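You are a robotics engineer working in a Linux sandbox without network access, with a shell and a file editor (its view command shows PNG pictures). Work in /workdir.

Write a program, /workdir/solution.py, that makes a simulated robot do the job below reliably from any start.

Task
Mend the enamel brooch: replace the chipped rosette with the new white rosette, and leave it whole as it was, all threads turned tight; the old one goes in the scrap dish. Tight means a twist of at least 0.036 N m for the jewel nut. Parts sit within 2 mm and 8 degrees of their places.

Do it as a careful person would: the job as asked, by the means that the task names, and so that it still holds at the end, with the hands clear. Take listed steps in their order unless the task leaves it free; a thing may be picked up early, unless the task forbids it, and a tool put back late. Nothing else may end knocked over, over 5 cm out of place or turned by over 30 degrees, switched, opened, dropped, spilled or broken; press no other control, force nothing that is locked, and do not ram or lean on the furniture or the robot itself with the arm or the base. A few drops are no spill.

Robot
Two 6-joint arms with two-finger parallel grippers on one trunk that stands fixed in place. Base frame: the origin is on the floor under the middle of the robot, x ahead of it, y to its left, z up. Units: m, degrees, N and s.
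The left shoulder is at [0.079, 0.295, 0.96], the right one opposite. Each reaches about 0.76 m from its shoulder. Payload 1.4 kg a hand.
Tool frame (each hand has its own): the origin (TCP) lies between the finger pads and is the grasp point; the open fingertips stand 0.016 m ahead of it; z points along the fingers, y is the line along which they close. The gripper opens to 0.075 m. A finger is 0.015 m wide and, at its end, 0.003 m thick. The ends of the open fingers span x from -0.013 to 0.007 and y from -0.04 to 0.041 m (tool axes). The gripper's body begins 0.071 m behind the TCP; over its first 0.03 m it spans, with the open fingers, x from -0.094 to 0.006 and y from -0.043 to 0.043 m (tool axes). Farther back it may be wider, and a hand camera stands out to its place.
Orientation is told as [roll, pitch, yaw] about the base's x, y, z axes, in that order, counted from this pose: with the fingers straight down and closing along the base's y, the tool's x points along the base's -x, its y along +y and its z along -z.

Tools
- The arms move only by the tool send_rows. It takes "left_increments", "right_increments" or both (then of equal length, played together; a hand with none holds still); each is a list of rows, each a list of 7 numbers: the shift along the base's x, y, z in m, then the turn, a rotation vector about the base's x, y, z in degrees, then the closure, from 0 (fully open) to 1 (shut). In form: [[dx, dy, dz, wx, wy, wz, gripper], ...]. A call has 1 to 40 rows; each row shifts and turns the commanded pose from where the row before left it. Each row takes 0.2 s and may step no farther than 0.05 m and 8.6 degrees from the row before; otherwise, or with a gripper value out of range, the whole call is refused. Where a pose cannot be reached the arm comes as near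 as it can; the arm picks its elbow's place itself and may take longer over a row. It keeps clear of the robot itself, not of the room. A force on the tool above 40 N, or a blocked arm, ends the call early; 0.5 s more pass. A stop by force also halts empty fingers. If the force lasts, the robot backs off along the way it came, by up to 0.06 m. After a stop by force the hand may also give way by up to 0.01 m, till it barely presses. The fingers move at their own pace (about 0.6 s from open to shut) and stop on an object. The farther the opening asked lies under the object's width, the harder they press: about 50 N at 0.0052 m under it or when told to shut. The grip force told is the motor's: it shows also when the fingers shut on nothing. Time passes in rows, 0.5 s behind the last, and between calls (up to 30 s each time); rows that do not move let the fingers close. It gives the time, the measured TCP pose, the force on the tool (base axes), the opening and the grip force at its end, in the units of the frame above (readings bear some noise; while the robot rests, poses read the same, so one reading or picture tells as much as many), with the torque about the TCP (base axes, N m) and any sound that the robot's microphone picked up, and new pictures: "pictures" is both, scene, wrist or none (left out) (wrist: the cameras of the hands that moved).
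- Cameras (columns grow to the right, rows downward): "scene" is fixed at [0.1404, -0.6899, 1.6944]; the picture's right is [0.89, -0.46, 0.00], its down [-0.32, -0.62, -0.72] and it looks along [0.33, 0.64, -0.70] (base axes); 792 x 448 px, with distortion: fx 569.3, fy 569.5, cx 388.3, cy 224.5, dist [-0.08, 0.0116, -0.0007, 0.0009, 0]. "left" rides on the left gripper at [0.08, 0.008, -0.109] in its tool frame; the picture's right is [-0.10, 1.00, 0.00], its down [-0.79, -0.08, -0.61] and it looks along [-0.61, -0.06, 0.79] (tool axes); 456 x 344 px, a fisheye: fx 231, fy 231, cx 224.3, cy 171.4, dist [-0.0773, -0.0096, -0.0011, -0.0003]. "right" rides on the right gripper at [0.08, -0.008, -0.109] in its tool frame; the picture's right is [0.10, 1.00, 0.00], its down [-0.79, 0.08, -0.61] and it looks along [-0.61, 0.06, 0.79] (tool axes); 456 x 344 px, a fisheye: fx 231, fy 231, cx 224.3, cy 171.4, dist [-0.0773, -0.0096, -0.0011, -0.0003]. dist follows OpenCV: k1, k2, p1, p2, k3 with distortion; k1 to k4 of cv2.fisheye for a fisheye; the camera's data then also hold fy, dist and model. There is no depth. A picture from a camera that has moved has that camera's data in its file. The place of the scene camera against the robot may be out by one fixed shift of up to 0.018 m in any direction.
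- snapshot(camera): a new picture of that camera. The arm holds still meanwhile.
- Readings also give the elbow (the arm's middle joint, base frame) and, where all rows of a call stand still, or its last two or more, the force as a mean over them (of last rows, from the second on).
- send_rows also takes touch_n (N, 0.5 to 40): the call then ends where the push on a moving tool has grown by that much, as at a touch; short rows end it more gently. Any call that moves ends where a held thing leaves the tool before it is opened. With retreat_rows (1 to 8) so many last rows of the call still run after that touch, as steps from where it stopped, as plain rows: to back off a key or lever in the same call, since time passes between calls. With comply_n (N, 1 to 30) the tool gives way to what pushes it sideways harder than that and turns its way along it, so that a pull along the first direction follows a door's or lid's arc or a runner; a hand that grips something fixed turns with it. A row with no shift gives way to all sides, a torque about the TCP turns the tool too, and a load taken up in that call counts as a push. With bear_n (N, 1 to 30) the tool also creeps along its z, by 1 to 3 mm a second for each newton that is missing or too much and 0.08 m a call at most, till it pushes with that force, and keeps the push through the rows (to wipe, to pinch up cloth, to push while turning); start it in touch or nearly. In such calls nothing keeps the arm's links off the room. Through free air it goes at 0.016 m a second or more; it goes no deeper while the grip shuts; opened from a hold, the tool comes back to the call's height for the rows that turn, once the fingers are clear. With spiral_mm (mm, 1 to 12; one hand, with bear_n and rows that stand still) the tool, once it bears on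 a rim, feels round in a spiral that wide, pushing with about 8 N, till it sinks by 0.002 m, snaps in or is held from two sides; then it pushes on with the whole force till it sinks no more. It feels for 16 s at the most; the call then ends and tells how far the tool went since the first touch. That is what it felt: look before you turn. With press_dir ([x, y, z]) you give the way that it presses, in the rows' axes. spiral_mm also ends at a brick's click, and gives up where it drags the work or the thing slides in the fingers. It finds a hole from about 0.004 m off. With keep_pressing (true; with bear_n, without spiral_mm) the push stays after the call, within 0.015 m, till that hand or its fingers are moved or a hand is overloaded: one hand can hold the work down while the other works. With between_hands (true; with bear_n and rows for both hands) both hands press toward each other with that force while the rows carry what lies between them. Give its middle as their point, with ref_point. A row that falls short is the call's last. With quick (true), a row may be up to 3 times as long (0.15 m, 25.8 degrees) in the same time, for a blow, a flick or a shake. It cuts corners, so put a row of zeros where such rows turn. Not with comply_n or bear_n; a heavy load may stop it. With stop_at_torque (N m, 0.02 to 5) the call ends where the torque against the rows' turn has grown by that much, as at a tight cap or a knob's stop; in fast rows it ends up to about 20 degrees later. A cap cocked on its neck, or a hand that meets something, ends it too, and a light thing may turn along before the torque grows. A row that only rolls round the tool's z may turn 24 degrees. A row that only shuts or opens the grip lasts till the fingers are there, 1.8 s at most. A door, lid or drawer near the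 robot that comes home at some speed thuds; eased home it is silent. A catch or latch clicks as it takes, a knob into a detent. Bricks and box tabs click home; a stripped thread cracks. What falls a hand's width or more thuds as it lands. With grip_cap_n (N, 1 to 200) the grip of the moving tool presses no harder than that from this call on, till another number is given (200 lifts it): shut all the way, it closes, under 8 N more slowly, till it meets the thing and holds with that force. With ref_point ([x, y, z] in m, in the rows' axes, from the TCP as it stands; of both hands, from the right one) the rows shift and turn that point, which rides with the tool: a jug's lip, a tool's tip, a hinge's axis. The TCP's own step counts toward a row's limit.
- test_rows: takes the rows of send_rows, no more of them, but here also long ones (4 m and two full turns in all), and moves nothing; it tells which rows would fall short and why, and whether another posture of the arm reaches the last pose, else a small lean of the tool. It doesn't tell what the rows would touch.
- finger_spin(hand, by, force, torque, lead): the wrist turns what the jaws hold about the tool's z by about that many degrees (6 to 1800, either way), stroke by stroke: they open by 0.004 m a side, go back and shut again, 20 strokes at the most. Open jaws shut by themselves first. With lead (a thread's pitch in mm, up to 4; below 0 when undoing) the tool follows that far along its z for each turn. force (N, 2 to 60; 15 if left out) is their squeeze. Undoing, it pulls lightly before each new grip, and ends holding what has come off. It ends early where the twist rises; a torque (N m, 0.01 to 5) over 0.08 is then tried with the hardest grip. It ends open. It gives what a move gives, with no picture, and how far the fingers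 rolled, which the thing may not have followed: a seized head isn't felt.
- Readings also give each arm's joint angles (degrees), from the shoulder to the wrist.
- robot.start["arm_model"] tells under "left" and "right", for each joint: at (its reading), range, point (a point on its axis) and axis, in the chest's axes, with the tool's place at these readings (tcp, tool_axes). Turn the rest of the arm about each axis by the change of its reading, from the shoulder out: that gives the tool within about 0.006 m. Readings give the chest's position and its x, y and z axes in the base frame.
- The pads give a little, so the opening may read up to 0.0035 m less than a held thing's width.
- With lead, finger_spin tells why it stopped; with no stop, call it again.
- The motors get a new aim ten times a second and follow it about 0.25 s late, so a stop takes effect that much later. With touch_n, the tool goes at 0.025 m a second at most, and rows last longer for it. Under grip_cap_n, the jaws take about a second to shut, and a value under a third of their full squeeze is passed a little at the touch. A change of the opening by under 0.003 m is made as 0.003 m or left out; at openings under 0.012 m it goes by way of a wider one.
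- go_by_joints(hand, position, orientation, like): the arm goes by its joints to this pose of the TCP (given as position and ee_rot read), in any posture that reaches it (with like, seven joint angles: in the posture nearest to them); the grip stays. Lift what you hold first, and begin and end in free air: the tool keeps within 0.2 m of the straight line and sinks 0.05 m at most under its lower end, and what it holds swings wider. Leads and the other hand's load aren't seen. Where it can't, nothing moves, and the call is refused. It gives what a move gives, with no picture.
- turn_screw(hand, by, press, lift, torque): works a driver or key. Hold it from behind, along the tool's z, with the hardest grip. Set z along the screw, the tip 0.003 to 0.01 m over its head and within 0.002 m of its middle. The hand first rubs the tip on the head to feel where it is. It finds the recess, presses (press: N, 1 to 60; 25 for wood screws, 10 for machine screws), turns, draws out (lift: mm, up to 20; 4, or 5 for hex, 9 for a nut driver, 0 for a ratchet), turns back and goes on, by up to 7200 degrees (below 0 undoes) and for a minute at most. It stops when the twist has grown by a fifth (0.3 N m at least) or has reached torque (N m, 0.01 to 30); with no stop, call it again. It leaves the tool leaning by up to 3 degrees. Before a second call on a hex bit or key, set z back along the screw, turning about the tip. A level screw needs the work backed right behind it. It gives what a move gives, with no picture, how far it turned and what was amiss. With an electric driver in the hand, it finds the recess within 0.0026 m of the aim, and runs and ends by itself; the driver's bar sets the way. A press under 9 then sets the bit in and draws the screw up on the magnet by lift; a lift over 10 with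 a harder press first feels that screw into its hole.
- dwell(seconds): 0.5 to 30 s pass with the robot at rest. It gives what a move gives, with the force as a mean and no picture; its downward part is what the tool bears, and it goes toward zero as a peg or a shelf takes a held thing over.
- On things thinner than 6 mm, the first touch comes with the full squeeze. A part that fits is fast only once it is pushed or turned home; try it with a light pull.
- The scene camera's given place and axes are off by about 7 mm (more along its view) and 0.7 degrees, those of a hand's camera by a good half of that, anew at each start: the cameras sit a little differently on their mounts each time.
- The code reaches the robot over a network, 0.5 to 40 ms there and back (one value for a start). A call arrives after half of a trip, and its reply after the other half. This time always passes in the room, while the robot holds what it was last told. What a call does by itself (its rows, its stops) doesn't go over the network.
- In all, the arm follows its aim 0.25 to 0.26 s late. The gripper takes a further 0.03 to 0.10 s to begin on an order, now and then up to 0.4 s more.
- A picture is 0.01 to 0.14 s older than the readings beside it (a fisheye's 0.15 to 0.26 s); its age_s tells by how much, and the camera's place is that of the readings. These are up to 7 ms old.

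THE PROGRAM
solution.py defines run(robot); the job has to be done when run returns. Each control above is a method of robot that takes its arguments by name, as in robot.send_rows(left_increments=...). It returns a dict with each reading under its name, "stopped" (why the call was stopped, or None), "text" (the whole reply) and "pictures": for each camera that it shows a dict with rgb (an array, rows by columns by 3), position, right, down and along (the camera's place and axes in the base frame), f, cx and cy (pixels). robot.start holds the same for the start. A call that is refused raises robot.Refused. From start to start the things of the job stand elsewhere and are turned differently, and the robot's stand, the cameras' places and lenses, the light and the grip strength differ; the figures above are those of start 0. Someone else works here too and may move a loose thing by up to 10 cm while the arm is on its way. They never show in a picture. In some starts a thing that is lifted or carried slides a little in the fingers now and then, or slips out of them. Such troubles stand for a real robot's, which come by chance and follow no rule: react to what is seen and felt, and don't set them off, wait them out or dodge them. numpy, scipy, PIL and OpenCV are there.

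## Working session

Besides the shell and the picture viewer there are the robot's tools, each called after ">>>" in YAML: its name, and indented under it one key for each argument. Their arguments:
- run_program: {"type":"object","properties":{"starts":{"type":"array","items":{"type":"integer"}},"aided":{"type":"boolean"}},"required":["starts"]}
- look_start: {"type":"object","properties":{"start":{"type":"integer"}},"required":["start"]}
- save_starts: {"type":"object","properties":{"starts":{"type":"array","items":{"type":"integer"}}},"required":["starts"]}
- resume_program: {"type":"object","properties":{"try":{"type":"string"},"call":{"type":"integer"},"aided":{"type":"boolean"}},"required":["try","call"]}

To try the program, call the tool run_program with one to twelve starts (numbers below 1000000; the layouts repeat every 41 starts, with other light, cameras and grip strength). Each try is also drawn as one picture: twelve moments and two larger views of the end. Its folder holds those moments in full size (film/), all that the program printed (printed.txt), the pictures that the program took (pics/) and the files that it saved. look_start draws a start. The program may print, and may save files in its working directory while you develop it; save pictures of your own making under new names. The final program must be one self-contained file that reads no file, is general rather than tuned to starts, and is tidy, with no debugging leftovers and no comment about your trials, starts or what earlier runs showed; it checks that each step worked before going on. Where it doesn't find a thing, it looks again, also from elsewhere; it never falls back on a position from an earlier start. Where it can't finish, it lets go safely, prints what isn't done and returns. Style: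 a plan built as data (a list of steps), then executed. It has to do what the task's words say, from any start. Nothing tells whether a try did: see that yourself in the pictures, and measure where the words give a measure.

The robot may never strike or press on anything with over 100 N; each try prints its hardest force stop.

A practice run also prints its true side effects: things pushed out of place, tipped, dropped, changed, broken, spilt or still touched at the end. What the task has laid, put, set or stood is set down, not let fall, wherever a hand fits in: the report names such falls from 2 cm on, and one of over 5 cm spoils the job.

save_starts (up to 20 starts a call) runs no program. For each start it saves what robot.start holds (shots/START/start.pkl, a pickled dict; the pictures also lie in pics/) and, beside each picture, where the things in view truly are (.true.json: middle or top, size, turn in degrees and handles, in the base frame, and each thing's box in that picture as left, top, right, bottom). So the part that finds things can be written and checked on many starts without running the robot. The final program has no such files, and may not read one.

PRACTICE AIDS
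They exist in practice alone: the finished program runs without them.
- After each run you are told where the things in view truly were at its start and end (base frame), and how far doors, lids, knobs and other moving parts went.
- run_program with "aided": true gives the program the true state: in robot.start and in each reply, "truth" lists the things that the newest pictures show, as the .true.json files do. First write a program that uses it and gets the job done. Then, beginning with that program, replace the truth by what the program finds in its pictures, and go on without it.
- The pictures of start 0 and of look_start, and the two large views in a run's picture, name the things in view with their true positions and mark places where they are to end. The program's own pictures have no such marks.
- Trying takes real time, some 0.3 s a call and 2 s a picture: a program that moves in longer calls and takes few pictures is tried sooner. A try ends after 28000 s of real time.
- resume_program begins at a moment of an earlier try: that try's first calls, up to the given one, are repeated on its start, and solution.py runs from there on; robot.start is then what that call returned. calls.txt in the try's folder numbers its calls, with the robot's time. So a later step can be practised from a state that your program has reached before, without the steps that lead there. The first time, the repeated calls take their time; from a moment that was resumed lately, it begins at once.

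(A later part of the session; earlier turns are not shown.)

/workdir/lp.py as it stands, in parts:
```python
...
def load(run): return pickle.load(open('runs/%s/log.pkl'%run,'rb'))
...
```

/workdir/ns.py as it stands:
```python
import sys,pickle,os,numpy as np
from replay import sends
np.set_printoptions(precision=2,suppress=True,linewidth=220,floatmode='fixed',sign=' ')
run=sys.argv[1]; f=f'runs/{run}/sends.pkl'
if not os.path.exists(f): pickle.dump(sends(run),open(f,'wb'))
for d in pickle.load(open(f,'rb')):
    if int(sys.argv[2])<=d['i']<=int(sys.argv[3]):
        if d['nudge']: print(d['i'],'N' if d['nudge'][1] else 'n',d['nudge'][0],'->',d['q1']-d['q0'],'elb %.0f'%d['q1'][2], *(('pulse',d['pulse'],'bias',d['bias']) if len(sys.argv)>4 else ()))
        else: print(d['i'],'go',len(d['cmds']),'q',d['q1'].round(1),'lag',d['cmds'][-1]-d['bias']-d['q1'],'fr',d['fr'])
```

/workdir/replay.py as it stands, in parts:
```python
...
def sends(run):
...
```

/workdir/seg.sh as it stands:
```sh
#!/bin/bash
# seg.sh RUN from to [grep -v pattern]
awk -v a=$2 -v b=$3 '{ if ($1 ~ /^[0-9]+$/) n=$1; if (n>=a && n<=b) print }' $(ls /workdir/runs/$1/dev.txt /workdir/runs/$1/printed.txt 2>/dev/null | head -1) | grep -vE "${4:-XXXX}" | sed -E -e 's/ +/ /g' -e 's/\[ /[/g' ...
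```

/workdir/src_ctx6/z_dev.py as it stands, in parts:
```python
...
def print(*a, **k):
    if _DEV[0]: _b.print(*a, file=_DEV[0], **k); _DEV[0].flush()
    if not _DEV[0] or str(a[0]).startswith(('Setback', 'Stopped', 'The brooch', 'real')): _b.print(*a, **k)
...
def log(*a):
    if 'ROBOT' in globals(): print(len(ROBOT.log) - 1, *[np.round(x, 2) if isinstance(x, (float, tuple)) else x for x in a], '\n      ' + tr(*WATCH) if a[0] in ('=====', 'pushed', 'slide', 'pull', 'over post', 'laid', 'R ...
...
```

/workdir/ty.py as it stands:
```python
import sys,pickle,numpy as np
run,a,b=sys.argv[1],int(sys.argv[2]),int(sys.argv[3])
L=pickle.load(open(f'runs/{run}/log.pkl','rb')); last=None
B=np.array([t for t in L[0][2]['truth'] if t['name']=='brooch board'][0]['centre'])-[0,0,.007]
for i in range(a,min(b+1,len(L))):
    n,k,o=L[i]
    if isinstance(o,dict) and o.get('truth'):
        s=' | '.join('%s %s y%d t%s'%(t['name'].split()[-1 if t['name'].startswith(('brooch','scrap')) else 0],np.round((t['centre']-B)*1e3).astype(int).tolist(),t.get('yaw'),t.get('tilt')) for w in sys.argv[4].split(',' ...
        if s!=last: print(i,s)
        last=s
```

```bash
cd /workdir; cat replay.py; cat t10.py; python3 - <<'E'
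import pickle,numpy as np
np.set_printoptions(precision=2,suppress=True,linewidth=220,floatmode='fixed',sign=' ')
for d in pickle.load(open('runs/028_start10/sends.pkl','rb')):
    if 270<=d['i']<=305 and d['nudge']:
        c=np.array(d['cmds'])
        print(d['i'],'pulse',(c[0]-d['q0'])[1:4],'end',(c[1]-d['q0'])[1:4],'moved',(d['q1']-d['q0'])[1:4],'resid',(c[1]-d['q1'])[1:4])
E
```

```text
import sys,pickle,io,contextlib,os,numpy as np
def replay(run,hook=None,sol=None,quiet=True):
    f=sol or ('/workdir/runs/%s/solution.py'%run if os.path.exists('/workdir/runs/%s/solution.py'%run) else '/workdir/runs/%s/sol.py'%run)
    g={'__name__':'x'}; exec(compile(open(f).read(),f,'exec'),g)
    g['RESUME']=(run,10**6)
    class Robot:
        class Refused(Exception): pass
        def __getattr__(s,n): raise g['Until']
    if hook: hook(g)
    cwd=os.getcwd(); os.makedirs('/tmp/rp',exist_ok=True); os.chdir('/tmp/rp')
    try:
        with contextlib.redirect_stdout(io.StringIO() if quiet else sys.stdout): g['run'](Robot())
    except Exception as e: print('ended',repr(e))
    os.chdir(cwd); return g
def sends(run):
    D=[]
    def hook(g):
        A=g['Arm']; send=A.send; nudge=A.nudge
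        def s2(self,commands,**o):
            d=dict(i=len(g['ROBOT'].log),side=self.side,q0=self.q.copy(),c0=self.command.copy(),cmds=np.array(commands),bias=self.bias.copy(),pulse=self.pulse.copy(),fr=self.friction.copy(),nudge=getattr(self,'_n',None),closure=self.closure,z=self.tip[2],play=self.play.copy())
            self._n=None; r=send(self,commands,**o); d['q1']=self.q.copy(); d['ok']=r; d['t']=self.reading['time']; d['F']=np.r_[self.reading[self.side+'_ft_force'],self.reading[self.side+'_wrist_torque']]; D.append(d); return r
        def n2(self,change,free=True,harder=0.):
            self._n=(change.copy(),free,harder+0*change); return nudge(self,change,free,harder)
        A.send=s2; A.nudge=n2
    replay(run,hook); return D
if __name__=='__main__':
    D=sends(sys.argv[1]); pickle.dump(D,open('runs/%s/sends.pkl'%sys.argv[1],'wb')); print(len(D))
import sys,pickle,os,numpy as np
from lib import *
from scipy.optimize import least_squares
np.set_printoptions(precision=2,suppress=True,linewidth=220,floatmode='fixed',sign=' ')
for run in sys.argv[1:]:
    L=pickle.load(open(f'runs/{run}/log.pkl','rb'))
    class R: start=L[0][2]
    side=[k for n,k,o in L if n=='snapshot'][-1]['camera']; a=Arm(R,side)
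    dp=np.zeros(3); dR=np.eye(3); rows=[]; qp=a.q
    T0=a.forward(a.q)
    for i,(n,k,o) in enumerate(L):
        if n=='send_rows' and isinstance(o,dict) and side+'_increments' in k:
            if o['stopped'] or 'out of reach' in o['text']: break
            cs=[]
            for r in k[side+'_increments']:
                r=np.round(r,int(os.environ.get('RD',9))); dp=dp+r[:3]; dR=Rotation.from_rotvec(r[3:6],degrees=True).as_matrix()@dR; cs.append((dp,dR))
            q=a.read_joints(o)
            if len(cs)>4 and np.abs(q-qp).max()>3:
                # lead command and the way each joint was last moving
                T,J=a.rates(q,np.zeros(3)); e=[]
                for c in (cs[-5],cs[-2]):
                    Tc=pose(c[1]@T0[:3,:3],T0[:3,3]+c[0]); qq=q.copy()
                    for _ in range(8):
                        T,J=a.rates(qq,np.zeros(3)); qq=qq+np.linalg.solve(J,np.r_[Tc[:3,3]-T[:3,3],rotvec(Tc@inv(T))])
                    e.append(qq)
                T,J=a.rates(q,np.zeros(3)); Ji=np.linalg.inv(J)
                A=np.hstack([Ji[:,:3]*1e-3,Ji[:,3:]@T[:3,:3]*np.pi/180])
                way=np.sign(e[1]-e[0])*(np.abs(e[1]-e[0])>.3)*(np.abs(q-qp)>1.5)
                rows.append((i,q,e[1]-q,A,way))
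            qp=q
    X=[];Y=[];I=[]
    for i,q,r,A,way in rows:
        for j in range(6):
            if way[j] and q[2]>30: X.append(np.r_[-A[j],np.eye(6)[j],np.eye(6)[j]*way[j]]); Y.append(r[j]); I.append(j)
    X,Y,I=map(np.array,(X,Y,I))
    print(run,side,len(Y),'last',rows[-1][0],'start',L[0][2][side+'_position'],L[0][2][side+'_ee_rot'],'rot0 if zero',np.degrees(rotvec(pose(T0[:3,:3].T@FINGERS_DOWN))))
    for name,cols in (('joint only',np.r_[6:18]),('cart+joint',np.r_[0:18])):
        x=least_squares(lambda x:np.r_[X[:,cols]@x-Y,.02*x],np.zeros(len(cols)),loss='soft_l1',f_scale=.2).x; r=X[:,cols]@x-Y
        print('  ',name,'rms',np.array([np.sqrt(np.mean(r[I==j]**2)) for j in range(6)]),*np.split(x,len(x)//6))
    if os.environ.get('V'):
        lo,hi,st=map(int,os.environ['V'].split(','))
        for i,q,r,A,way in [r for r in rows if lo<=r[0]<=hi][::st]:
            print(i,q.round(0).astype(int),'way',way.astype(int),'off',r-way*FRICTION)
270 pulse [-0.09 -0.80  0.37] end [-0.09 -0.80  0.37] moved [-0.03  0.08 -0.01] resid [-0.06 -0.88  0.39]
271 pulse [-0.09 -0.80  1.69] end [-0.09 -0.80  0.60] moved [ 0.02 -0.00  0.01] resid [-0.10 -0.79  0.59]
272 pulse [-0.09 -0.80  0.48] end [-0.09 -0.80  0.48] moved [-0.00 -0.00 -0.00] resid [-0.08 -0.79  0.49]
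274 pulse [-3.44 -0.80  0.48] end [-0.30 -0.80  0.48] moved [-0.48 -0.12  0.08] resid [ 0.18 -0.68  0.40]
275 pulse [ 3.58 -0.80  0.48] end [ 0.48 -0.80  0.48] moved [ 0.00  0.39 -0.10] resid [ 0.48 -1.19  0.58]
276 pulse [ 3.71 -0.99 -0.82] end [ 0.49 -0.99  0.35] moved [ 0.15 -0.21 -0.09] resid [ 0.33 -0.78  0.44]
277 pulse [ 3.70 -0.89  0.47] end [ 0.44 -0.89  0.47] moved [ 0.07  1.40 -0.39] resid [ 0.37 -2.29  0.86]
279 pulse [-3.45 -1.59 -1.16] end [-0.10 -1.59  0.12] moved [-0.65  0.04 -0.69] resid [ 0.55 -1.62  0.81]
280 pulse [ 3.86 -1.59  0.72] end [ 0.63 -1.59  0.72] moved [ 0.60 -0.42 -0.00] resid [ 0.03 -1.17  0.72]
281 pulse [-3.23 -1.38  2.28] end [-0.10 -1.38  1.09] moved [-0.65  0.03  0.76] resid [ 0.55 -1.40  0.32]
282 pulse [ 3.80 -1.38 -1.03] end [ 0.76 -1.38  0.07] moved [ 0.17 -0.08 -0.14] resid [ 0.59 -1.29  0.21]
284 pulse [ 3.71 -1.38 -0.96] end [ 0.64 -1.38  0.19] moved [ 0.12 -0.13 -0.31] resid [ 0.52 -1.24  0.50]
285 pulse [ 3.70 -1.38  0.47] end [ 0.62 -1.38  0.47] moved [ 1.39 -1.28  0.18] resid [-0.77 -0.10  0.29]
286 pulse [-3.34 -0.74  2.82] end [-0.32 -0.74  1.49] moved [-0.29 -0.12  0.92] resid [-0.02 -0.62  0.57]
287 pulse [-3.21 -0.74  1.90] end [-0.15 -0.74  0.74] moved [-0.77  0.51  0.10] resid [ 0.62 -1.25  0.63]
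289 pulse [ 3.52 -0.99 -1.13] end [ 0.63 -0.99  0.13] moved [ 0.39  0.01 -0.35] resid [ 0.24 -1.00  0.48]
290 pulse [-2.77 -0.99  0.52] end [ 0.08 -0.99  0.52] moved [-0.27 -1.21 -0.07] resid [ 0.35  0.22  0.59]
291 pulse [ 0.32 -0.39  3.34] end [ 0.32 -0.39  1.83] moved [ 0.11 -1.30  2.20] resid [ 0.21  0.91 -0.36]
292 pulse [ 0.32  0.26  1.88] end [ 0.32  0.26  0.77] moved [ 0.02  0.13  0.34] resid [ 0.30  0.13  0.43]
294 pulse [ 3.76  0.26 -1.11] end [ 0.85  0.26  0.01] moved [ 0.52  0.97 -0.67] resid [ 0.32 -0.71  0.68]
295 pulse [ 0.32 -0.22 -1.23] end [ 0.32 -0.22 -0.15] moved [ 0.08  0.23 -0.63] resid [ 0.24 -0.45  0.49]
296 pulse [ 0.32 -0.34 -0.78] end [ 0.32 -0.34  0.21] moved [-0.03 -0.03 -0.03] resid [ 0.35 -0.31  0.24]
297 pulse [ 3.23 -0.34 -1.00] end [ 0.43 -0.34  0.10] moved [ 1.11 -0.48 -0.01] resid [-0.68  0.15  0.11]
298 pulse [-3.18 -0.09 -1.14] end [-0.44 -0.09  0.06] moved [-0.47  0.38 -0.31] resid [ 0.04 -0.48  0.38]
299 pulse [-3.10 -0.28  0.29] end [-0.35 -0.28  0.29] moved [-0.93  0.96 -0.13] resid [ 0.59 -1.24  0.42]
300 pulse [-2.38 -0.76 -1.38] end [ 0.13 -0.76 -0.16] moved [-0.00 -0.65 -0.06] resid [ 0.13 -0.11 -0.09]
302 pulse [ 3.05 -0.44  0.14] end [ 0.44 -0.44  0.14] moved [ 1.19 -1.32  0.19] resid [-0.75  0.89 -0.05]
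303 pulse [-2.83  0.22  2.48] end [-0.36  0.22  1.00] moved [-0.56  1.52  0.10] resid [ 0.20 -1.29  0.90]
304 pulse [-2.80 -0.53 -1.66] end [-0.38 -0.53 -0.13] moved [-0.43  0.71 -1.06] resid [ 0.05 -1.24  0.93]
305 pulse [-2.82 -0.89  0.47] end [-0.38 -0.89  0.47] moved [-0.84  0.98 -0.37] resid [ 0.47 -1.87  0.83]
```

```bash
cd /workdir; for s in 19:591:813 20:638:875 13:708:1127; do IFS=: read n a b <<< "$s"; echo "## $n"; python3 - $n $a $b <<'E'
import sys,pickle,numpy as np
n,a,b=sys.argv[1],int(sys.argv[2]),int(sys.argv[3])
L=pickle.load(open(f'runs/028_start{n}/log.pkl','rb')); last=None; out=[]
for i in range(a,b):
    nm,k,o=L[i]
    if isinstance(o,dict) and o.get('truth'):
        y=[t['yaw'] for w in ('new','pink','yellow') for t in o['truth'] if t['name'].startswith(w) and 'centre' in t]
        if last is None or len(y)==3 and max(abs(np.array(y)-last))>=2:
            rows=k.get('left_increments') or k.get('right_increments') or []
            out.append('%d(%s,%d,g%.1f) %s'%(i,nm[:4],len(rows),rows[0][6] if rows else -1,[int(v) for v in y])); last=np.array(y)
print('; '.join(out))
E
done
```

```text
## 19
591(snap,0,g-1.0) [-85, -84, -84]; 636(send,2,g1.0) [-66, -69, -70]; 669(send,38,g1.0) [-68, -71, -72]; 693(send,2,g0.5) [-68, -71, -74]; 718(send,38,g1.0) [-69, -73, -75]; 750(send,2,g0.5) [-70, -74, -73]; 757(send,4,g1.0) [-69, -72, -72]; 758(send,38,g1.0) [-71, -74, -74]; 809(send,38,g1.0) [-71, -75, -76]
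## 20
638(snap,0,g-1.0) [-87, -86, -84]; 679(send,2,g1.0) [-68, -79, -64]; 751(send,38,g1.0) [-69, -81, -65]; 811(send,38,g1.0) [-70, -82, -67]; 860(send,38,g1.0) [-71, -83, -70]
## 13
708(snap,0,g-1.0) [-86, -84, -84]; 750(send,2,g1.0) [-86, -86, -87]; 826(send,2,g1.0) [-86, -90, -89]; 829(send,25,g1.0) [-88, -91, -91]; 872(send,4,g1.0) [-86, -90, -89]; 888(send,4,g1.0) [-84, -83, -47]; 889(send,31,g1.0) [-120, -170, -150]; 924(send,31,g1.0) [-122, -171, -152]; 965(send,30,g1.0) [-124, -173, -154]; 974(send,4,g1.0) [-122, -172, -153]; 975(send,30,g1.0) [-124, -173, -154]; 1025(send,30,g1.0) [-126, -175, -156]; 1048(send,4,g1.0) [-125, -174, -154]; 1049(send,31,g1.0) [-127, -176, -156]; 1078(send,31,g1.0) [-129, -178, -158]; 1088(send,4,g1.0) [-127, -176, -156]; 1089(send,30,g1.0) [-128, -178, -158]; 1124(send,2,g0.5) [-126, -176, -157]
```

```bash
cd /workdir; ./seg.sh 028_start19 622 648 "fit (back|yellow|pink)" 190; python3 ty.py 028_start19 625 645 "jewel,yellow,new,brooch back"; python3 ns.py 028_start19 630 642; echo; ./seg.sh 028_start20 672 690 "fit (back|yellow|pink)" 190; python3 ty.py 028_start20 672 684 "jewel,yellow,new,brooch back";  python3 ns.py 028_start20 674 684
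```

```text
627 look True 1.00 tip [0.84 -1.65 55.18] tilt 7.6 yaw 63.6 open 12.5 jump [0.54 -1.21 -0.22] 
627 fit jewel nut [1.11 -1. 50.31] yaw -130.4 tilt 1.2 share 1.000 in hand [-0.04 0.08 4.92] 
627 miss [-0.56 1.37 2.19 1.1 -0.52 0.35] 
632 look True 1.00 tip [-2.36 -2.17 56.84] tilt 7.3 yaw 64.1 open 12.5 jump [0.22 0.61 0.47] 
632 fit jewel nut [-2.15 -1.52 51.97] yaw -129.8 tilt 1.6 share 1.000 in hand [-0.05 0.07 4.92] 
632 miss [2.77 1.9 0.53 1.09 -1.17 -0.18] 
634 look True 1.00 tip [0.74 -0.02 56.78] tilt 8.0 yaw 64.1 open 12.5 jump [-0.49 -0.18 0.12] 
634 fit jewel nut [1.04 0.6 51.93] yaw -129.9 tilt 0.8 share 1.000 in hand [-0.01 0.03 4.91] 
634 miss [-0.34 -0.29 0.58 0.66 -0.44 -0.17] 
634 over post [0 0] 
 jewel [1 1 58] y43 t0 | yellow [0 0 41] y-84 t0 | pink [0 0 35] y-84 t0 | chipped [21 -156 7] y-83 t0 | new [0 0 30] y-85 t0 | back [-11 0 32] y-89 t0
639 look True 0.99 tip [0.29 -0.04 52.39] tilt 7.8 yaw 64.1 open 12.5 jump [-0.12 0.3 -0.03] 
639 fit jewel nut [0.25 0.01 47.52] yaw -129.8 tilt 1.1 share 1.000 in hand [0.62 0.07 4.82] 
639 pushed [0.25 0.01 47.52] 
 jewel [0 0 54] y41 t1 | yellow [0 0 41] y-70 t1 | pink [0 0 36] y-70 t1 | chipped [21 -156 7] y-83 t0 | new [0 0 30] y-66 t1 | back [-11 0 33] y-90 t1
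640 TURN -110.0 gone -109.3 screwed 109 tip [-1.92 0.8 51.86] F [-0.3 -0.7 -1.3] T [-0.04 -0.01 0.05] open 12.5 grip 16.4 cmd-q [-0.01 0.72 -1.04 0.69 -0.06 0.49] None 
646 look True 0.99 tip [-0.82 -0.05 57.23] tilt 8.7 yaw -45.4 open 12.5 jump [0.05 0.81 -0.05] 
646 fit jewel nut [-0.36 -0.32 52.36] yaw 120.7 tilt 1.0 share 1.000 in hand [0.22 0.09 4.89] 
646 pull 5.15 3.06 0.37 1.0 
 jewel [0 0 59] y-68 t1 | yellow [0 0 46] y-70 t1 | pink [0 0 41] y-69 t1 | chipped [21 -156 7] y-83 t0 | new [0 0 35] y-66 t1 | back [-11 0 38] y-90 t1
625 jewel [1, 0, 56] y42 t1 | yellow [0, 0, 41] y-84 t0 | new [0, 0, 30] y-85 t0 | back [-11, 0, 32] y-89 t0
626 jewel [1, -1, 57] y42 t1 | yellow [0, 0, 41] y-84 t0 | new [0, 0, 30] y-85 t0 | back [-11, 0, 32] y-89 t0
628 jewel [1, 1, 61] y42 t0 | yellow [0, 0, 41] y-84 t0 | new [0, 0, 30] y-85 t0 | back [-11, 0, 32] y-89 t0
629 jewel [0, 1, 58] y42 t1 | yellow [0, 0, 41] y-84 t0 | new [0, 0, 30] y-85 t0 | back [-11, 0, 32] y-89 t0
631 jewel [-2, -1, 58] y43 t1 | yellow [0, 0, 41] y-84 t0 | new [0, 0, 30] y-85 t0 | back [-11, 0, 32] y-89 t0
633 jewel [1, 1, 58] y43 t0 | yellow [0, 0, 41] y-84 t0 | new [0, 0, 30] y-85 t0 | back [-11, 0, 32] y-89 t0
635 jewel [2, 2, 57] y43 t0 | yellow [0, 0, 41] y-84 t0 | new [0, 0, 30] y-85 t0 | back [-11, 0, 32] y-89 t0
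636 jewel [0, 0, 54] y41 t1 | yellow [0, 0, 41] y-70 t1 | new [-1, 0, 30] y-66 t1 | back [-11, 0, 33] y-90 t1
638 jewel [0, 0, 54] y41 t1 | yellow [0, 0, 41] y-70 t1 | new [0, 0, 30] y-66 t1 | back [-11, 0, 33] y-90 t1
640 jewel [0, 0, 54] y-69 t1 | yellow [0, 0, 41] y-70 t1 | new [-1, 0, 30] y-67 t1 | back [-12, 0, 32] y-90 t1
641 jewel [0, 1, 61] y-68 t2 | yellow [0, 1, 48] y-70 t2 | new [0, 1, 37] y-66 t2 | back [-11, 1, 39] y-90 t2
642 jewel [-1, 0, 60] y-69 t2 | yellow [0, 0, 47] y-70 t2 | new [0, 0, 36] y-67 t2 | back [-11, 0, 38] y-90 t2
643 jewel [-1, -1, 57] y-68 t1 | yellow [0, -1, 44] y-70 t1 | new [-1, -1, 33] y-66 t1 | back [-12, -1, 36] y-90 t1
644 jewel [0, -1, 57] y-68 t2 | yellow [0, 0, 45] y-70 t2 | new [0, 0, 33] y-66 t2 | back [-11, 0, 36] y-90 t2
645 jewel [0, 0, 59] y-68 t1 | yellow [0, 0, 46] y-70 t1 | new [0, 0, 35] y-66 t1 | back [-11, 0, 38] y-90 t1
630 N [ 0.00  0.00  0.00  0.00  0.00 -0.58] -> [ 0.04 -0.02 -0.01 -0.03  0.06 -0.37] elb 88
631 N [ 0.00  0.00  0.00  0.14  0.00 -0.64] -> [-0.01 -0.01  0.01  0.77 -0.06 -0.63] elb 88
633 N [ 0.00  0.00  0.00 -0.84  0.25  0.00] -> [-0.07 -0.01 -0.00 -0.80  0.27 -0.01] elb 88
635 n [ 0.00  0.48  0.00 -0.26  0.00  0.20] -> [-0.02  0.22 -0.03 -0.45 -0.09  0.10] elb 88
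636 n [ 0.00  0.46  0.00  0.00  0.00  0.32] -> [-0.07  0.40  0.03  0.21  0.01  0.25] elb 88
637 n [ 0.00  0.23  0.00 -0.23 -0.10 -0.20] -> [-0.08  0.03 -0.00 -0.00 -0.13 -0.34] elb 88
638 n [ 0.00  0.20  0.00 -0.22  0.00  0.18] -> [-0.07  0.05 -0.00 -0.06  0.01  0.01] elb 88
640 go 25 q [ 42.10  35.80  91.60  49.90  98.70  87.50] lag [-0.01  0.72 -1.04  0.69 -0.06  0.49] fr [ 0.46  1.61  1.18  1.03  0.85  0.78]
641 n [ 0.41 -0.48  0.00  0.00  0.77  0.11] -> [ 0.57 -1.60  0.82 -0.46  0.96  0.06] elb 92
642 n [ 0.00  0.46  0.00  0.00  0.16  0.78] -> [ 0.03  0.05  0.31 -0.21  0.22  0.47] elb 93

672 look True 1.00 tip [1.92 -0.19 56.83] tilt 8.4 yaw 0.7 open 13.3 jump [-1.15 0.27 -0.15] 
672 fit jewel nut [2.18 -0.24 52.6 ] yaw -164.2 tilt 0.7 share 1.000 in hand [0.36 -0.1 4.23] 
672 miss [-1.45 0.09 -0.1 -0.38 -0.62 -0.73] 
675 look True 1.00 tip [0.46 0.25 57.04] tilt 8.1 yaw 1.0 open 13.3 jump [-0.06 0.23 0.07] 
675 fit jewel nut [0.73 0.29 52.8 ] yaw -163.9 tilt 1.1 share 1.000 in hand [0.33 -0.03 4.23] 
675 miss [-0.03 -0.43 -0.3 -0.48 -0.96 -1.06] 
675 over post [0 0] 
 jewel [1 0 59] y4 t2 | yellow [0 -1 41] y-84 t0 | pink [0 -1 35] y-86 t0 | chipped [16 -156 7] y-35 t0 | new [1 -1 30] y-87 t0 | back [-11 -1 32] y-90 t0
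681 look True 1.00 tip [-0.42 -1.16 52.28] tilt 8.2 yaw -0.4 open 13.3 jump [0.96 -1.16 0.14] 
681 fit jewel nut [0.18 -1.09 48.04] yaw -165.3 tilt 1.4 share 1.000 in hand [0. -0.02 4.28] 
681 pushed [0.01 -1.11 48.04] 
 jewel [0 -2 55] y5 t2 | yellow [0 -1 41] y-64 t2 | pink [0 -1 36] y-79 t2 | chipped [16 -156 7] y-35 t0 | new [0 -1 30] y-68 t2 | back [-11 -1 33] y-90 t2
682 TURN -128.3 gone -127.7 screwed 128 tip [0.64 0.76 51.83] F [-0.2 -0.5 -0.7] T [-0.02 0.01 0.05] open 13.3 grip 10.0 cmd-q [-0.03 -0. 0.21 -0.33 0.45 -0.39] None 
688 look True 1.00 tip [0.77 1.89 55.96] tilt 9.4 yaw -127.9 open 13.3 jump [1.87 -0. -0.6 ] 
688 fit jewel nut [0.67 1.68 51.73] yaw 67.2 tilt 0.7 share 0.867 in hand [0.45 -0.02 4.21] 
688 pull 4.54 1.68 0.22 1.0 
 jewel [0 1 58] y-122 t2 | yellow [1 1 45] y-64 t2 | pink [1 1 40] y-79 t2 | chipped [16 -156 7] y-35 t0 | new [1 0 34] y-68 t2 | back [-11 1 37] y-90 t2
672 jewel [2, -1, 59] y3 t2 | yellow [0, -1, 41] y-84 t0 | new [1, -1, 30] y-87 t0 | back [-11, -1, 32] y-90 t0
673 jewel [0, 0, 59] y3 t2 | yellow [0, -1, 41] y-84 t0 | new [1, -1, 30] y-87 t0 | back [-11, -1, 32] y-90 t0
674 jewel [1, 0, 59] y4 t2 | yellow [0, -1, 41] y-84 t0 | new [1, -1, 30] y-87 t0 | back [-11, -1, 32] y-90 t0
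676 jewel [2, -4, 59] y3 t1 | yellow [0, -1, 41] y-84 t0 | new [1, -1, 30] y-87 t0 | back [-11, -1, 32] y-90 t0
677 jewel [0, -2, 59] y2 t2 | yellow [0, -1, 41] y-84 t0 | new [1, -1, 30] y-87 t0 | back [-11, -1, 32] y-90 t0
678 jewel [0, -2, 56] y2 t2 | yellow [0, -1, 41] y-84 t0 | new [1, -1, 30] y-87 t0 | back [-11, -1, 32] y-90 t0
679 jewel [0, -2, 55] y5 t2 | yellow [0, -1, 41] y-64 t2 | new [0, -1, 30] y-68 t2 | back [-11, -1, 33] y-90 t2
682 jewel [0, 1, 54] y-122 t1 | yellow [0, 0, 41] y-64 t1 | new [1, 0, 30] y-68 t1 | back [-11, 0, 32] y-90 t1
683 jewel [0, 1, 55] y-122 t1 | yellow [0, 0, 43] y-64 t1 | new [1, 0, 31] y-68 t1 | back [-11, 0, 34] y-90 t1
684 jewel [0, 1, 56] y-122 t1 | yellow [1, 0, 43] y-64 t1 | new [1, 0, 32] y-68 t1 | back [-11, 0, 34] y-90 t1
674 N [ 0.00  0.00  0.00  0.00  0.31  0.63] -> [ 0.01  0.01 -0.02 -0.06  0.35  0.70] elb 77
676 n [ 0.41  0.51  0.00 -0.41  0.18 -0.80] -> [ 0.54  0.05  0.01 -0.69  0.25 -0.62] elb 77
677 n [ 0.00  0.00  0.00  0.60  0.22 -0.26] -> [ 0.01 -0.02 -0.09  0.62  0.17 -0.36] elb 77
678 n [ 0.00  0.47  0.00 -0.35  0.00  0.00] -> [-0.05  0.45  0.03 -0.32  0.01  0.03] elb 77
679 n [ 0.00  0.40  0.00 -0.29 -0.23  0.00] -> [-0.07  0.25 -0.00 -0.12 -0.19 -0.07] elb 77
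680 n [ 0.00  0.23  0.00 -0.22 -0.05  0.00] -> [-0.07 -0.01 -0.04  0.06  0.03  0.01] elb 77
682 go 28 q [ 41.00  40.70  83.10  52.10  81.50 -87.30] lag [-0.03 -0.00  0.21 -0.33  0.45 -0.39] fr [ 0.53  1.65  0.82  0.72  0.72  0.96]
683 n [-0.42 -0.43  0.00  0.13 -0.39 -0.09] -> [-0.35 -0.20 -0.05  0.16 -0.54 -0.26] elb 83
684 n [-0.13 -0.35  0.00  0.11  0.00  0.18] -> [-0.07 -0.07  0.04 -0.05 -0.05  0.22] elb 83
```

```bash
cd /workdir; ./seg.sh 028_start13 874 892 "fit (back|yellow|pink)" 220;  python3 ns.py 028_start13 874 892; grep -h "TURN" runs/028_start13/dev.txt | sed -E 's/ +/ /g' | cut -c1-200 | sed -n 18,45p
```

```text
876 look True 0.93 tip [0.21 1.5 54.79] tilt 16.0 yaw 96.1 open 35.7 jump [0.18 -0.91 -1.03] 
876 miss [0.94 -2.09 -3.64 -0.03 0.1 -0.12] 
882 look True 0.93 tip [1.31 -0.55 49.96] tilt 15.3 yaw 95.9 open 35.7 jump [-0.17 0.27 -0.34] 
882 miss [0.04 -0.31 1.18 0.65 0.14 0.07] 
887 look True 0.93 tip [1.36 -0.23 50.85] tilt 15.5 yaw 95.8 open 35.7 jump [-0.95 -0.77 -0.92] 
887 miss [-0.13 -0.41 0.3 0.51 0.23 0.18] 
889 TURN -140.0 gone -139.9 screwed 390 tip [1.2 -0.86 47.87] F [-1.1 -0.8 -0.6] T [-0.01 0.04 0. ] open 12.7 grip 16.5 cmd-q [0.06 -0.36 1.07 -1.2 0.19 0.14] None 
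889 tight? False 389.62 
 jewel [1 0 55] y70 t1 | yellow [0 0 43] y-150 t11 | pink [1 0 37] y-170 t3 | chipped [20 -161 7] y-112 t0 | new [1 0 31] y-120 t1 | back [-11 0 34] y-91 t1
892 look True 0.92 tip [0.74 0.81 53.86] tilt 15.8 yaw 95.8 open 35.7 jump [0.48 -0.18 0.08] 
892 miss [0.75 -1.5 -2.94 0.2 0.07 0.17] 
874 go 2 q [  27.30   61.80   45.20   70.20  104.60   70.70] lag [ 0.04  0.20 -0.08 -0.35  0.27  0.22] fr [ 0.47  1.57  1.36  1.19  0.76  0.79]
875 go 30 q [ 25.90  61.60  44.90  70.20  74.80 -68.90] lag [-0.19  0.50 -0.18 -0.08  0.01 -0.12] fr [ 0.47  1.57  1.36  1.19  0.76  0.79]
877 N [ 0.00  0.00  0.00  0.00  0.84  0.20] -> [ 0.03  0.14 -0.10 -0.07  0.67  0.38] elb 45
878 N [ 0.00  0.35  0.00  0.00  0.23 -0.67] -> [ 0.05  0.09 -0.09  0.03  0.22 -0.71] elb 45
879 N [ 0.00  0.31  0.00  0.00  0.00  0.22] -> [-0.01 -0.11  0.57 -0.33  0.02  0.32] elb 45
880 N [ 0.00  0.18  0.00  0.00  0.00 -0.19] -> [-0.05  0.67 -0.29  0.15 -0.05 -0.38] elb 45
881 N [ 0.00 -0.50  0.00  0.00 -0.23  0.66] -> [-0.02 -0.12 -0.39  0.14 -0.20  0.57] elb 45
883 N [ 0.00 -0.17  0.00  0.00  0.24  0.34] -> [-0.03 -0.33 -0.02 -0.02  0.23  0.33] elb 45
884 N [ 0.00  0.30  0.00  0.00 -0.23  0.14] -> [-0.01  0.48 -0.04  0.03 -0.30  0.08] elb 45
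885 N [ 0.00 -0.28  0.00  0.00  0.00  0.00] -> [ 0.01 -0.40  0.18 -0.12  0.00  0.05] elb 45
886 N [ 0.00  0.21  0.00  0.00  0.00 -0.23] -> [ 0.10  0.05  0.40 -0.16  0.01 -0.33] elb 45
888 go 4 q [ 26.00  61.80  46.40  68.90  75.50 -68.60] lag [-0.07  0.34 -1.48  1.12 -0.10  0.03] fr [ 0.47  1.57  1.36  1.19  0.76  0.79]
889 go 30 q [  27.20   63.60   42.80   71.60  104.30   71.30] lag [ 0.06 -0.36  1.07 -1.20  0.19  0.14] fr [ 0.47  1.57  1.36  1.19  0.76  0.79]
890 go 2 q [  27.20   63.60   42.80   71.60  104.30   71.30] lag [ 0.04 -0.37  1.07 -1.19  0.19  0.14] fr [ 0.47  1.57  1.36  1.19  0.76  0.79]
891 go 31 q [ 25.90  61.80  44.70  70.30  75.10 -68.60] lag [-0.16  0.14  0.51 -0.47 -0.21 -0.36] fr [ 0.47  1.57  1.36  1.19  0.76  0.79]
873 TURN -140.0 gone -139.9 screwed 250 tip [-0.06 -2.13 51.21] F [-2.8 -1.7 0.2] T [0.06 0.03 0. ] open 12.4 grip 13.1 cmd-q [ 0.04 0.2 -0.09 -0.36 0.28 0.17] None 
889 TURN -140.0 gone -139.9 screwed 390 tip [ 1.2 -0.86 47.87] F [-1.1 -0.8 -0.6] T [-0.01 0.04 0. ] open 12.7 grip 16.5 cmd-q [ 0.06 -0.36 1.07 -1.2 0.19 0.14] None 
902 TURN -140.0 gone -140.0 screwed 530 tip [ 1.14 -1.98 52.05] F [-4.3 -2.5 -0.3] T [ 0.04 0.04 -0.03] open 12.4 grip 17.0 cmd-q [ 0.02 0.31 -0.54 0.15 0.11 0.09] None 
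915 TURN -140.0 gone -140.0 screwed 670 tip [ 2.27 -2.59 51.5 ] F [ 0.3 -0.4 0.7] T [0.02 0.04 0.04] open 12.4 grip 14.2 cmd-q [ 0.07 -0.19 0.57 -0.62 0.07 0.09] None 
924 TURN -140.0 gone -140.1 screwed 810 tip [ 1.47 -1.98 50.58] F [0.4 0.7 0. ] T [0.01 0.09 0.01] open 12.4 grip 15.2 cmd-q [ 0.01 -0.29 0.72 -0.74 0.14 -0.02] None 
945 TURN -140.0 gone -140.0 screwed 950 tip [ 1.35 -1.72 50.51] F [-4. -3.2 0.3] T [0.06 0. 0.03] open 12.4 grip 12.5 cmd-q [ 0.08 -0.3 0.61 -0.59 0.02 0.14] None 
955 TURN -140.0 gone -140.1 screwed 1090 tip [ 1.9 -1.9 49.97] F [1.7 0.6 0.5] T [0.03 0.02 0. ] open 12.4 grip 15.8 cmd-q [ 0.06 -0.24 0.59 -0.51 0.03 0.04] None 
965 TURN -140.0 gone -140.1 screwed 1230 tip [ 1.4 -2.15 49.35] F [-1.7 0.2 -0.3] T [0.05 0. 0.03] open 12.4 grip 13.6 cmd-q [-0.02 -0.1 0.28 -0.44 0.01 -0.1 ] None 
975 TURN -140.0 gone -140.2 screwed 1370 tip [ 1.73 -2.36 48.89] F [-1.4 -1. 0.1] T [0.04 0. 0.03] open 12.4 grip 16.4 cmd-q [ 0.02 -0.27 0.61 -0.66 0.15 -0.18] None 
985 TURN -140.0 gone -140.0 screwed 1510 tip [ 1.07 -1.37 48.96] F [-5.8 -2.1 -0.3] T [ 0. -0.01 0.02] open 12.4 grip 12.9 cmd-q [-0.02 -0.16 0.44 -0.6 0.04 0.06] None 
1025 TURN -140.0 gone -140.2 screwed 1650 tip [ 0.88 -2.04 50.42] F [-2.7 -2.8 -0.4] T [0. 0.02 0.04] open 12.4 grip 17.2 cmd-q [ 0.1 0.09 0.15 -0.53 0.44 -0.04] None 
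1038 TURN -140.0 gone -140.2 screwed 1791 tip [ 0.96 -2.55 50.47] F [2.3 0.5 0.1] T [-0.01 -0.02 -0.01] open 12.4 grip 13.5 cmd-q [ 0.09 -0.31 1.04 -1.24 0.11 -0.09] None 
1049 TURN -140.0 gone -140.3 screwed 1931 tip [ 2.04 -2.59 48.85] F [ 2.1 1. -0.2] T [-0.01 0.04 -0.02] open 12.4 grip 15.4 cmd-q [ 0.1 -0.23 0.62 -0.72 0.05 -0.14] None 
1058 TURN -140.0 gone -139.9 screwed 2071 tip [ 1.64 -1.54 50.52] F [-5.4 -3.4 -0.7] T [-0.01 -0.04 -0.01] open 12.4 grip 12.7 cmd-q [ 0.03 0.18 0.27 -0.51 0.09 0.22] None 
1078 TURN -140.0 gone -139.8 screwed 2211 tip [ 1.63 -1.96 49.16] F [-2.3 -0.9 0.7] T [0. 0.05 0.02] open 12.4 grip 16.4 cmd-q [ 0.06 -0.78 1.81 -1.45 0.22 0.25] None 
1089 TURN -140.0 gone -24.4 screwed 2235 tip [ 0.99 -1.79 47.23] F [-1.5 -0.1 -0.4] T [-0.02 -0.1 -0.04] open 12.7 grip 9.8 cmd-q [ 0.04 -0.5 1.42 -0.54 -0.08 0.07] stopped in row 9 (right hand): the 
1123 TURN -140.0 gone -37.0 screwed 2272 tip [ 1.07 -0.74 46.52] F [-3.1 -0.7 0.9] T [ 0.01 -0.07 -0.03] open 12.7 grip 12.4 cmd-q [ 0.07 0.12 -0.56 0.81 -0.03 -1.24] stopped in row 11 (right hand): t
1146 TURN 80.0 gone 80.5 screwed 2080 tip [ 0.13 1.2 48.07] F [-4.7 -2.7 0.3] T [ 0.03 -0.05 0. ] open 12.7 grip 36.3 cmd-q [-0.11 -0.36 0.7 -0.56 -0.05 0.29] None 
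1198 TURN -140.0 gone -100.5 screwed 2180 tip [ 0.11 -2.07 47.15] F [-0.8 -0.4 0.4] T [-0.01 -0.03 -0.05] open 12.7 grip 15.5 cmd-q [ 0.02 0.32 0.26 -0.02 -0.13 -0.51] stopped in row 20 (right hand): 
1219 TURN -140.0 gone -7.4 screwed 2187 tip [ 0.03 0.2 48.51] F [-0.7 0.2 0.3] T [ 0.03 -0.04 -0.01] open 12.4 grip 13.1 cmd-q [ 0.02 0.18 -0.52 0.82 -0.09 -1.63] stopped in row 5 (right hand): the to
1240 TURN 80.0 gone 79.6 screwed 2080 tip [-1.17 1.85 48.15] F [2.2 1.4 2. ] T [ 0.03 0.02 -0.01] open 12.1 grip 29.5 cmd-q [-0.19 0.05 -0.11 0.14 -0.32 -0.63] None 
1407 TURN -140.0 gone -90.5 screwed 2171 tip [-0.72 -2.32 49.21] F [ 0.1 -0.1 0.5] T [-0.06 0.02 -0.01] open 12.4 grip 15.4 cmd-q [ 0.02 0.47 -0.54 0.34 -0.03 -0.71] stopped in row 18 (right hand): th
1422 TURN -140.0 gone -3.1 screwed 2174 tip [ 1.26 -1.34 48.09] F [-0.5 -1.4 -0.1] T [ 0.02 0.01 -0.04] open 12.4 grip 17.0 cmd-q [-0. 0.8 -0.9 1.08 -0.33 -1.67] stopped in row 4 (right hand): the tor
1455 TURN 80.0 gone 80.1 screwed 2080 tip [ 0.22 2.19 48. ] F [-4. -1.6 -0.1] T [-0.01 -0.06 -0.01] open 13.0 grip 32.9 cmd-q [-0.17 -0.4 0.79 -0.54 -0.19 -0.13] None 
1568 TURN -140.0 gone -139.4 screwed 2219 tip [ 2.14 -4.22 46.43] F [-1.8 -0.3 0.2] T [0.01 0.03 0.04] open 12.4 grip 14.5 cmd-q [ 0.03 0.23 0.39 0.19 0.02 -0.96] stopped in row 29 (right hand): the t
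1583 TURN -140.0 gone -4.5 screwed 2224 tip [ 0.63 -1.03 48.73] F [-0.8 0.2 -0.1] T [ 0. -0.04 -0.04] open 12.4 grip 17.4 cmd-q [ 0.03 0.52 -0.53 0.42 -0.01 -0.57] stopped in row 4 (right hand): the t
```

```bash
cd /workdir; cat ov.py | head -40; python3 ty.py 028_start13 880 891 "jewel,yellow,pink,new,brooch back,brooch board"; grep -h touch runs/028_*/dev.txt
```

```text
# ov.py RUN cols scale idx,.. : pictures with the board model and things drawn at the estimated camera
import sys,pickle,numpy as np,cv2
from lib import *
run,cols,scale,idx=sys.argv[1],int(sys.argv[2]),float(sys.argv[3]),[int(i) for i in sys.argv[4].split(',')]
crop=eval(sys.argv[5]) if len(sys.argv)>5 else None
L=pickle.load(open(f'runs/{run}/log.pkl','rb')); N={n:k for n,a,k in pickle.load(open(f'runs/{run}/notes.pkl','rb')) if a[0]=='look'}
shapes={'back':BACK,'chipped rosette':WHITE,'new rosette':WHITE,'pink rosette':PINK,'yellow rosette':YELLOW,'jewel nut':NUT}
ims=[]
for i in idx:
    o=L[i][2]; side=[s for s in o['pictures'] if s!='scene'][0]; P=Picture(o['pictures'][side],.05)
    im=cv2.resize(o['pictures'][side]['rgb'][...,::-1],None,fx=scale,fy=scale,interpolation=cv2.INTER_CUBIC)
    def dots(pts,c):
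        for u in P.project(cam,pts): cv2.circle(im,tuple(np.round((u+.5)*scale-.5).astype(int).tolist()),1,c,-1)
    if i in N:
        cam=N[i]['camera']; dots(board_edges(cam[:3,3])[0],(0,255,0))
        for k,T in N[i]['things'].items():
            if T is None: continue
            if k=='dish': dots(apply(T,DISH.corners()),(255,0,255))
            else: dots(apply(T,shapes[k].edges(apply(inv(T),cam[:3,3]))[0][::2]),(255,0,0))
    if crop: im=im[int(crop[1]*scale):int(crop[3]*scale),int(crop[0]*scale):int(crop[2]*scale)].copy()
    cv2.putText(im,str(i),(5,20),0,.7,(0,0,255),2); ims.append(im)
while len(ims)%cols: ims.append(0*ims[0])
cv2.imwrite('my/v.png',np.vstack([np.hstack(ims[r:r+cols]) for r in range(0,len(ims),cols)]))
880 jewel [0, 0, 54] y-156 t0 | yellow [0, 0, 41] y-90 t0 | pink [0, 0, 35] y-91 t0 | new [0, 0, 30] y-87 t0 | back [-11, 0, 32] y-91 t0 | board [0, 0, 7] y-90 t0
888 jewel [-1, 0, 54] y-150 t1 | yellow [-1, 0, 42] y-47 t9 | pink [-1, 0, 36] y-83 t1 | new [0, 0, 30] y-84 t1 | back [-12, 0, 33] y-90 t1 | board [0, 0, 7] y-90 t0
889 jewel [1, 0, 55] y70 t1 | yellow [0, 0, 43] y-150 t11 | pink [1, 0, 37] y-170 t3 | new [1, 0, 31] y-120 t1 | back [-11, 0, 34] y-91 t1 | board [0, 0, 7] y-90 t0
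890 jewel [0, 0, 53] y70 t0 | yellow [0, -1, 41] y-150 t0 | pink [1, -1, 35] y-169 t0 | new [1, 0, 30] y-120 t0 | back [-11, 0, 32] y-91 t0 | board [0, 0, 7] y-90 t0
28 touch 1.85 0.21 [0.5 0.7 1.1] 
33 touch 1.84 0.16 [ 1.5 -1.3  1.8] 
33 touch 1.77 0.6 [0.2 0.6 1. ] 
28 touch 2.91 0.14 [ 0.8 -0.6  0.1] 
27 touch 2.26 0.43 [0.  1.1 1.3] 
36 touch 1.77 0.07 [ 1.7 -3.8  2.5] 
31 touch 1.82 0.14 [ 2.4 -0.8  2.1] 
29 touch 2.56 0.9 [0.8 0.1 0. ] 
```

```bash
cd /workdir; python3 ov.py 028_start13 2 3 876,882,887,892 140,120,330,270 && echo ok
```

```text
ok
```

View /workdir/my/v.png

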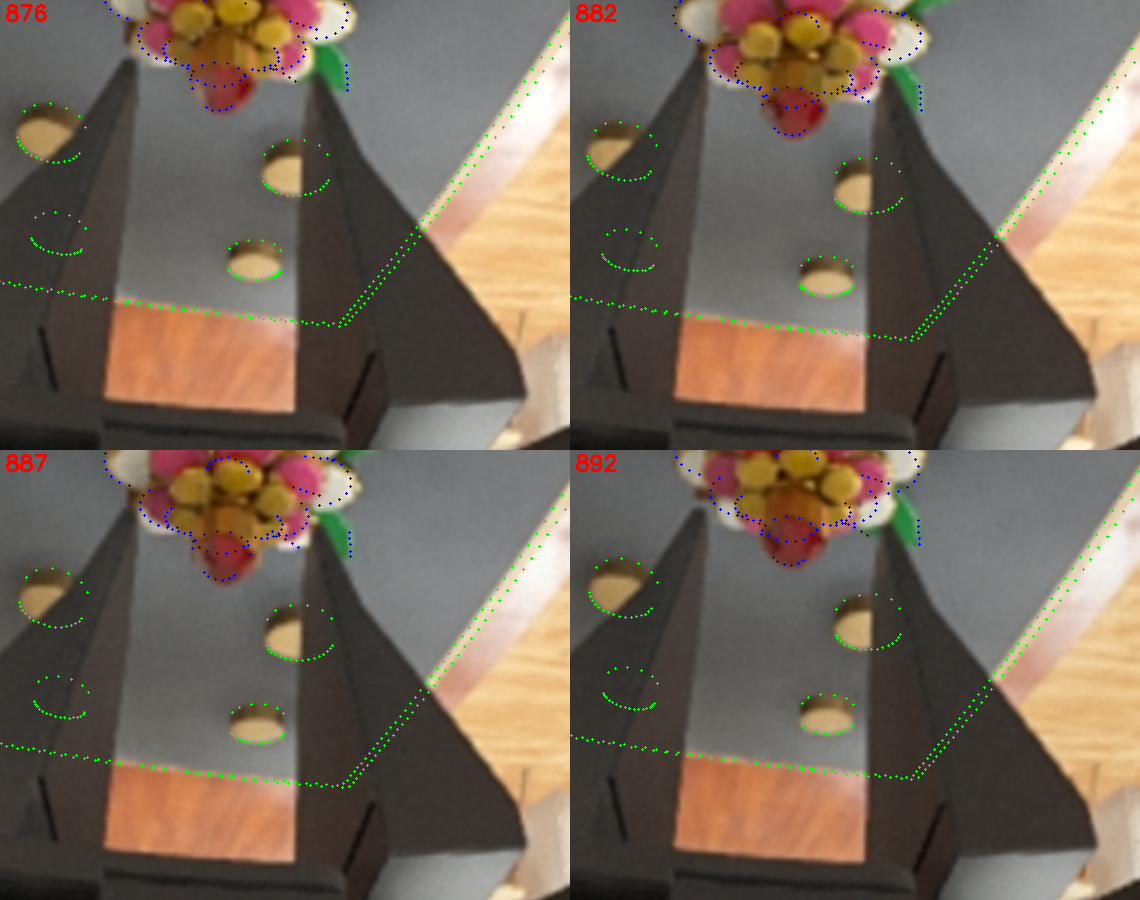

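```bash
cd /workdir; python3 - <<'E'
import pickle,numpy as np
np.set_printoptions(precision=2,suppress=True,linewidth=220)
L=pickle.load(open('runs/028_start13/log.pkl','rb'))
for i in range(878,892):
    n,k,o=L[i]; print(i,n,o.get('time'),o.get('right_joint angles'),o.get('right_position'),o.get('right_ft_force'),o.get('right_gripper_width'))
print(L[887][2]['text'])
# joint motion during shutting, over all starts
import glob
for f in sorted(glob.glob('runs/028_*/log.pkl')):
    L=pickle.load(open(f,'rb')); last=None; out=[]
    for i,(n,k,o) in enumerate(L):
        if n=='send_rows' and isinstance(o,dict):
            s='left' if 'left_increments' in k else 'right'
            p=np.array(o[s+'_position'])
            if 'grip_cap_n' in k and o[s+'_gripper_width']<.02: out.append((p-last)[2]*1e3)
            last=p
    print(f,np.round(out,1))
E
```

```text
878 send_rows 1012.2 [26.0, 61.9, 0.0, 44.7, 70.1, 75.7, -69.2] [0.5119, -0.0786, 0.8264] [-2.6, -1.2, 0.6] 0.0357
879 send_rows 1013.2 [26.0, 61.8, 0.0, 45.3, 69.8, 75.7, -68.9] [0.5109, -0.0791, 0.8248] [0.0, 0.0, 1.5] 0.0357
880 send_rows 1014.1 [25.9, 62.4, 0.0, 45.0, 70.0, 75.7, -69.3] [0.5105, -0.0797, 0.8204] [-4.5, -0.9, -1.5] 0.0357
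881 send_rows 1015.0 [25.9, 62.3, 0.0, 44.6, 70.1, 75.5, -68.7] [0.5112, -0.0787, 0.8232] [-1.3, 0.2, -1.0] 0.0357
882 snapshot None None None None None
883 send_rows 1016.0 [25.9, 62.0, 0.0, 44.6, 70.1, 75.7, -68.4] [0.5122, -0.0792, 0.8261] [-1.9, -1.4, -0.7] 0.0357
884 send_rows 1017.0 [25.9, 62.4, 0.0, 44.5, 70.1, 75.4, -68.3] [0.5108, -0.079, 0.8222] [-0.4, 0.2, -0.9] 0.0357
885 send_rows 1018.0 [25.9, 62.0, 0.0, 44.7, 70.0, 75.4, -68.3] [0.5113, -0.0786, 0.8248] [0.5, 0.3, -1.0] 0.0357
886 send_rows 1018.9 [26.0, 62.1, 0.0, 45.1, 69.8, 75.4, -68.6] [0.5101, -0.0784, 0.8227] [1.2, 1.4, 1.0] 0.0357
887 snapshot None None None None None
888 send_rows 1021.9 [26.0, 61.8, 0.0, 46.4, 68.9, 75.5, -68.6] [0.5093, -0.0793, 0.8193] [3.4, 0.7, 0.4] 0.0127
889 send_rows 1028.6 [27.2, 63.6, 0.0, 42.8, 71.6, 104.3, 71.3] [0.5074, -0.0707, 0.8202] [-1.1, -0.8, -0.6] 0.0127
890 send_rows 1029.8 [27.2, 63.6, 0.0, 42.8, 71.6, 104.3, 71.3] [0.5074, -0.0705, 0.8202] [-1.3, -0.5, -0.4] 0.0357
891 send_rows 1036.5 [25.9, 61.9, 0.0, 44.7, 70.3, 75.1, -68.6] [0.5105, -0.0779, 0.8267] [1.0, 1.5, -0.6] 0.0357
taken
runs/028_start1/log.pkl [ 0.1  0.1  0.2 -0.1  0.1 -0.1  0.1  0.  -0.1  0.   0.2  0.2  0.2  0.1 -0.1 -0.1 -0.6  0.2  0.   0.  -0.1 -0.1 -0.2 -1.5  0.   0.   0.   0.1  0.1  0. ]
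runs/028_start10/log.pkl [-0.1 -0.3  0.2  0.   0.1 -0.1  0.1  0.   6.2 -0.1  0.1 -1.3  1.1  2.8  0.2  0.1  0.2  0.9  0.2  0. ]
runs/028_start13/log.pkl [ 0.2 -1.2 -0.5 -1.1 -2.8  0.   0.2  0.1  0.1  0.  -0.1  0.   0.1  0.1  0.1 -0.4  0.   0.1 -0.1 -3.4  0.2  0.  -0.2 -0.1  0.2 -0.1 -0.3  0.   0.1  0.   0.  -0.2  0.2 -0.1  0.   0.  -0.1  1.2  0.   2.2  0.   0.2 -1.2
  1.2]
runs/028_start16/log.pkl [ 0.1  0.1  0.1  0.1  0.2  0.2  0.1  0.3  0.2  0.1  0.1  0.   0.   0.   0.   0.   0.1  0.1  0.1  0.   0.1  0.   0.   0.1  0.2  0.1 -0.1  0.2  0.   0.1  0.1  0.1  0.1]
runs/028_start19/log.pkl [ 0.2  0.   0.1 -0.1  0.   0.1  0.   0.1  0.   0.  -0.2 -0.1  0.   0.1  0.2 -0.3  0.2  0.   0.1  0.1  0.2  0.   0.1  0.  -0.1  0.  -0.1  0.   0.1  0. ]
runs/028_start20/log.pkl [ 0.   0.   0.3  0.1  0.   0.1  0.  -0.1  0.   0.1  0.   0.   0.   0.2  0.   0.   0.1  0.1  0.   0.3  0.   0.1 -0.1  0.   0.1  0.   0.2  0.  -1.   0.2]
runs/028_start24/log.pkl [ 0.   0.   0.2  0.1  0.2  0.2  0.8  0.1  0.  -2.5  0.2  0.  -1.8  0.2  0.2 -0.1  1.4 -3.6 -0.2  0.1  2.7  0.2]
runs/028_start7/log.pkl [-0.1  0.1  0.   0.   0.   0.1  0.  -0.2  0.1  0.   0.   0.1  0.1  0.1  0.1  0.1  0.   0.  -0.3  0.3  0.  -0.1  0.1 -0.1  0.   0.1  0.1]
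```

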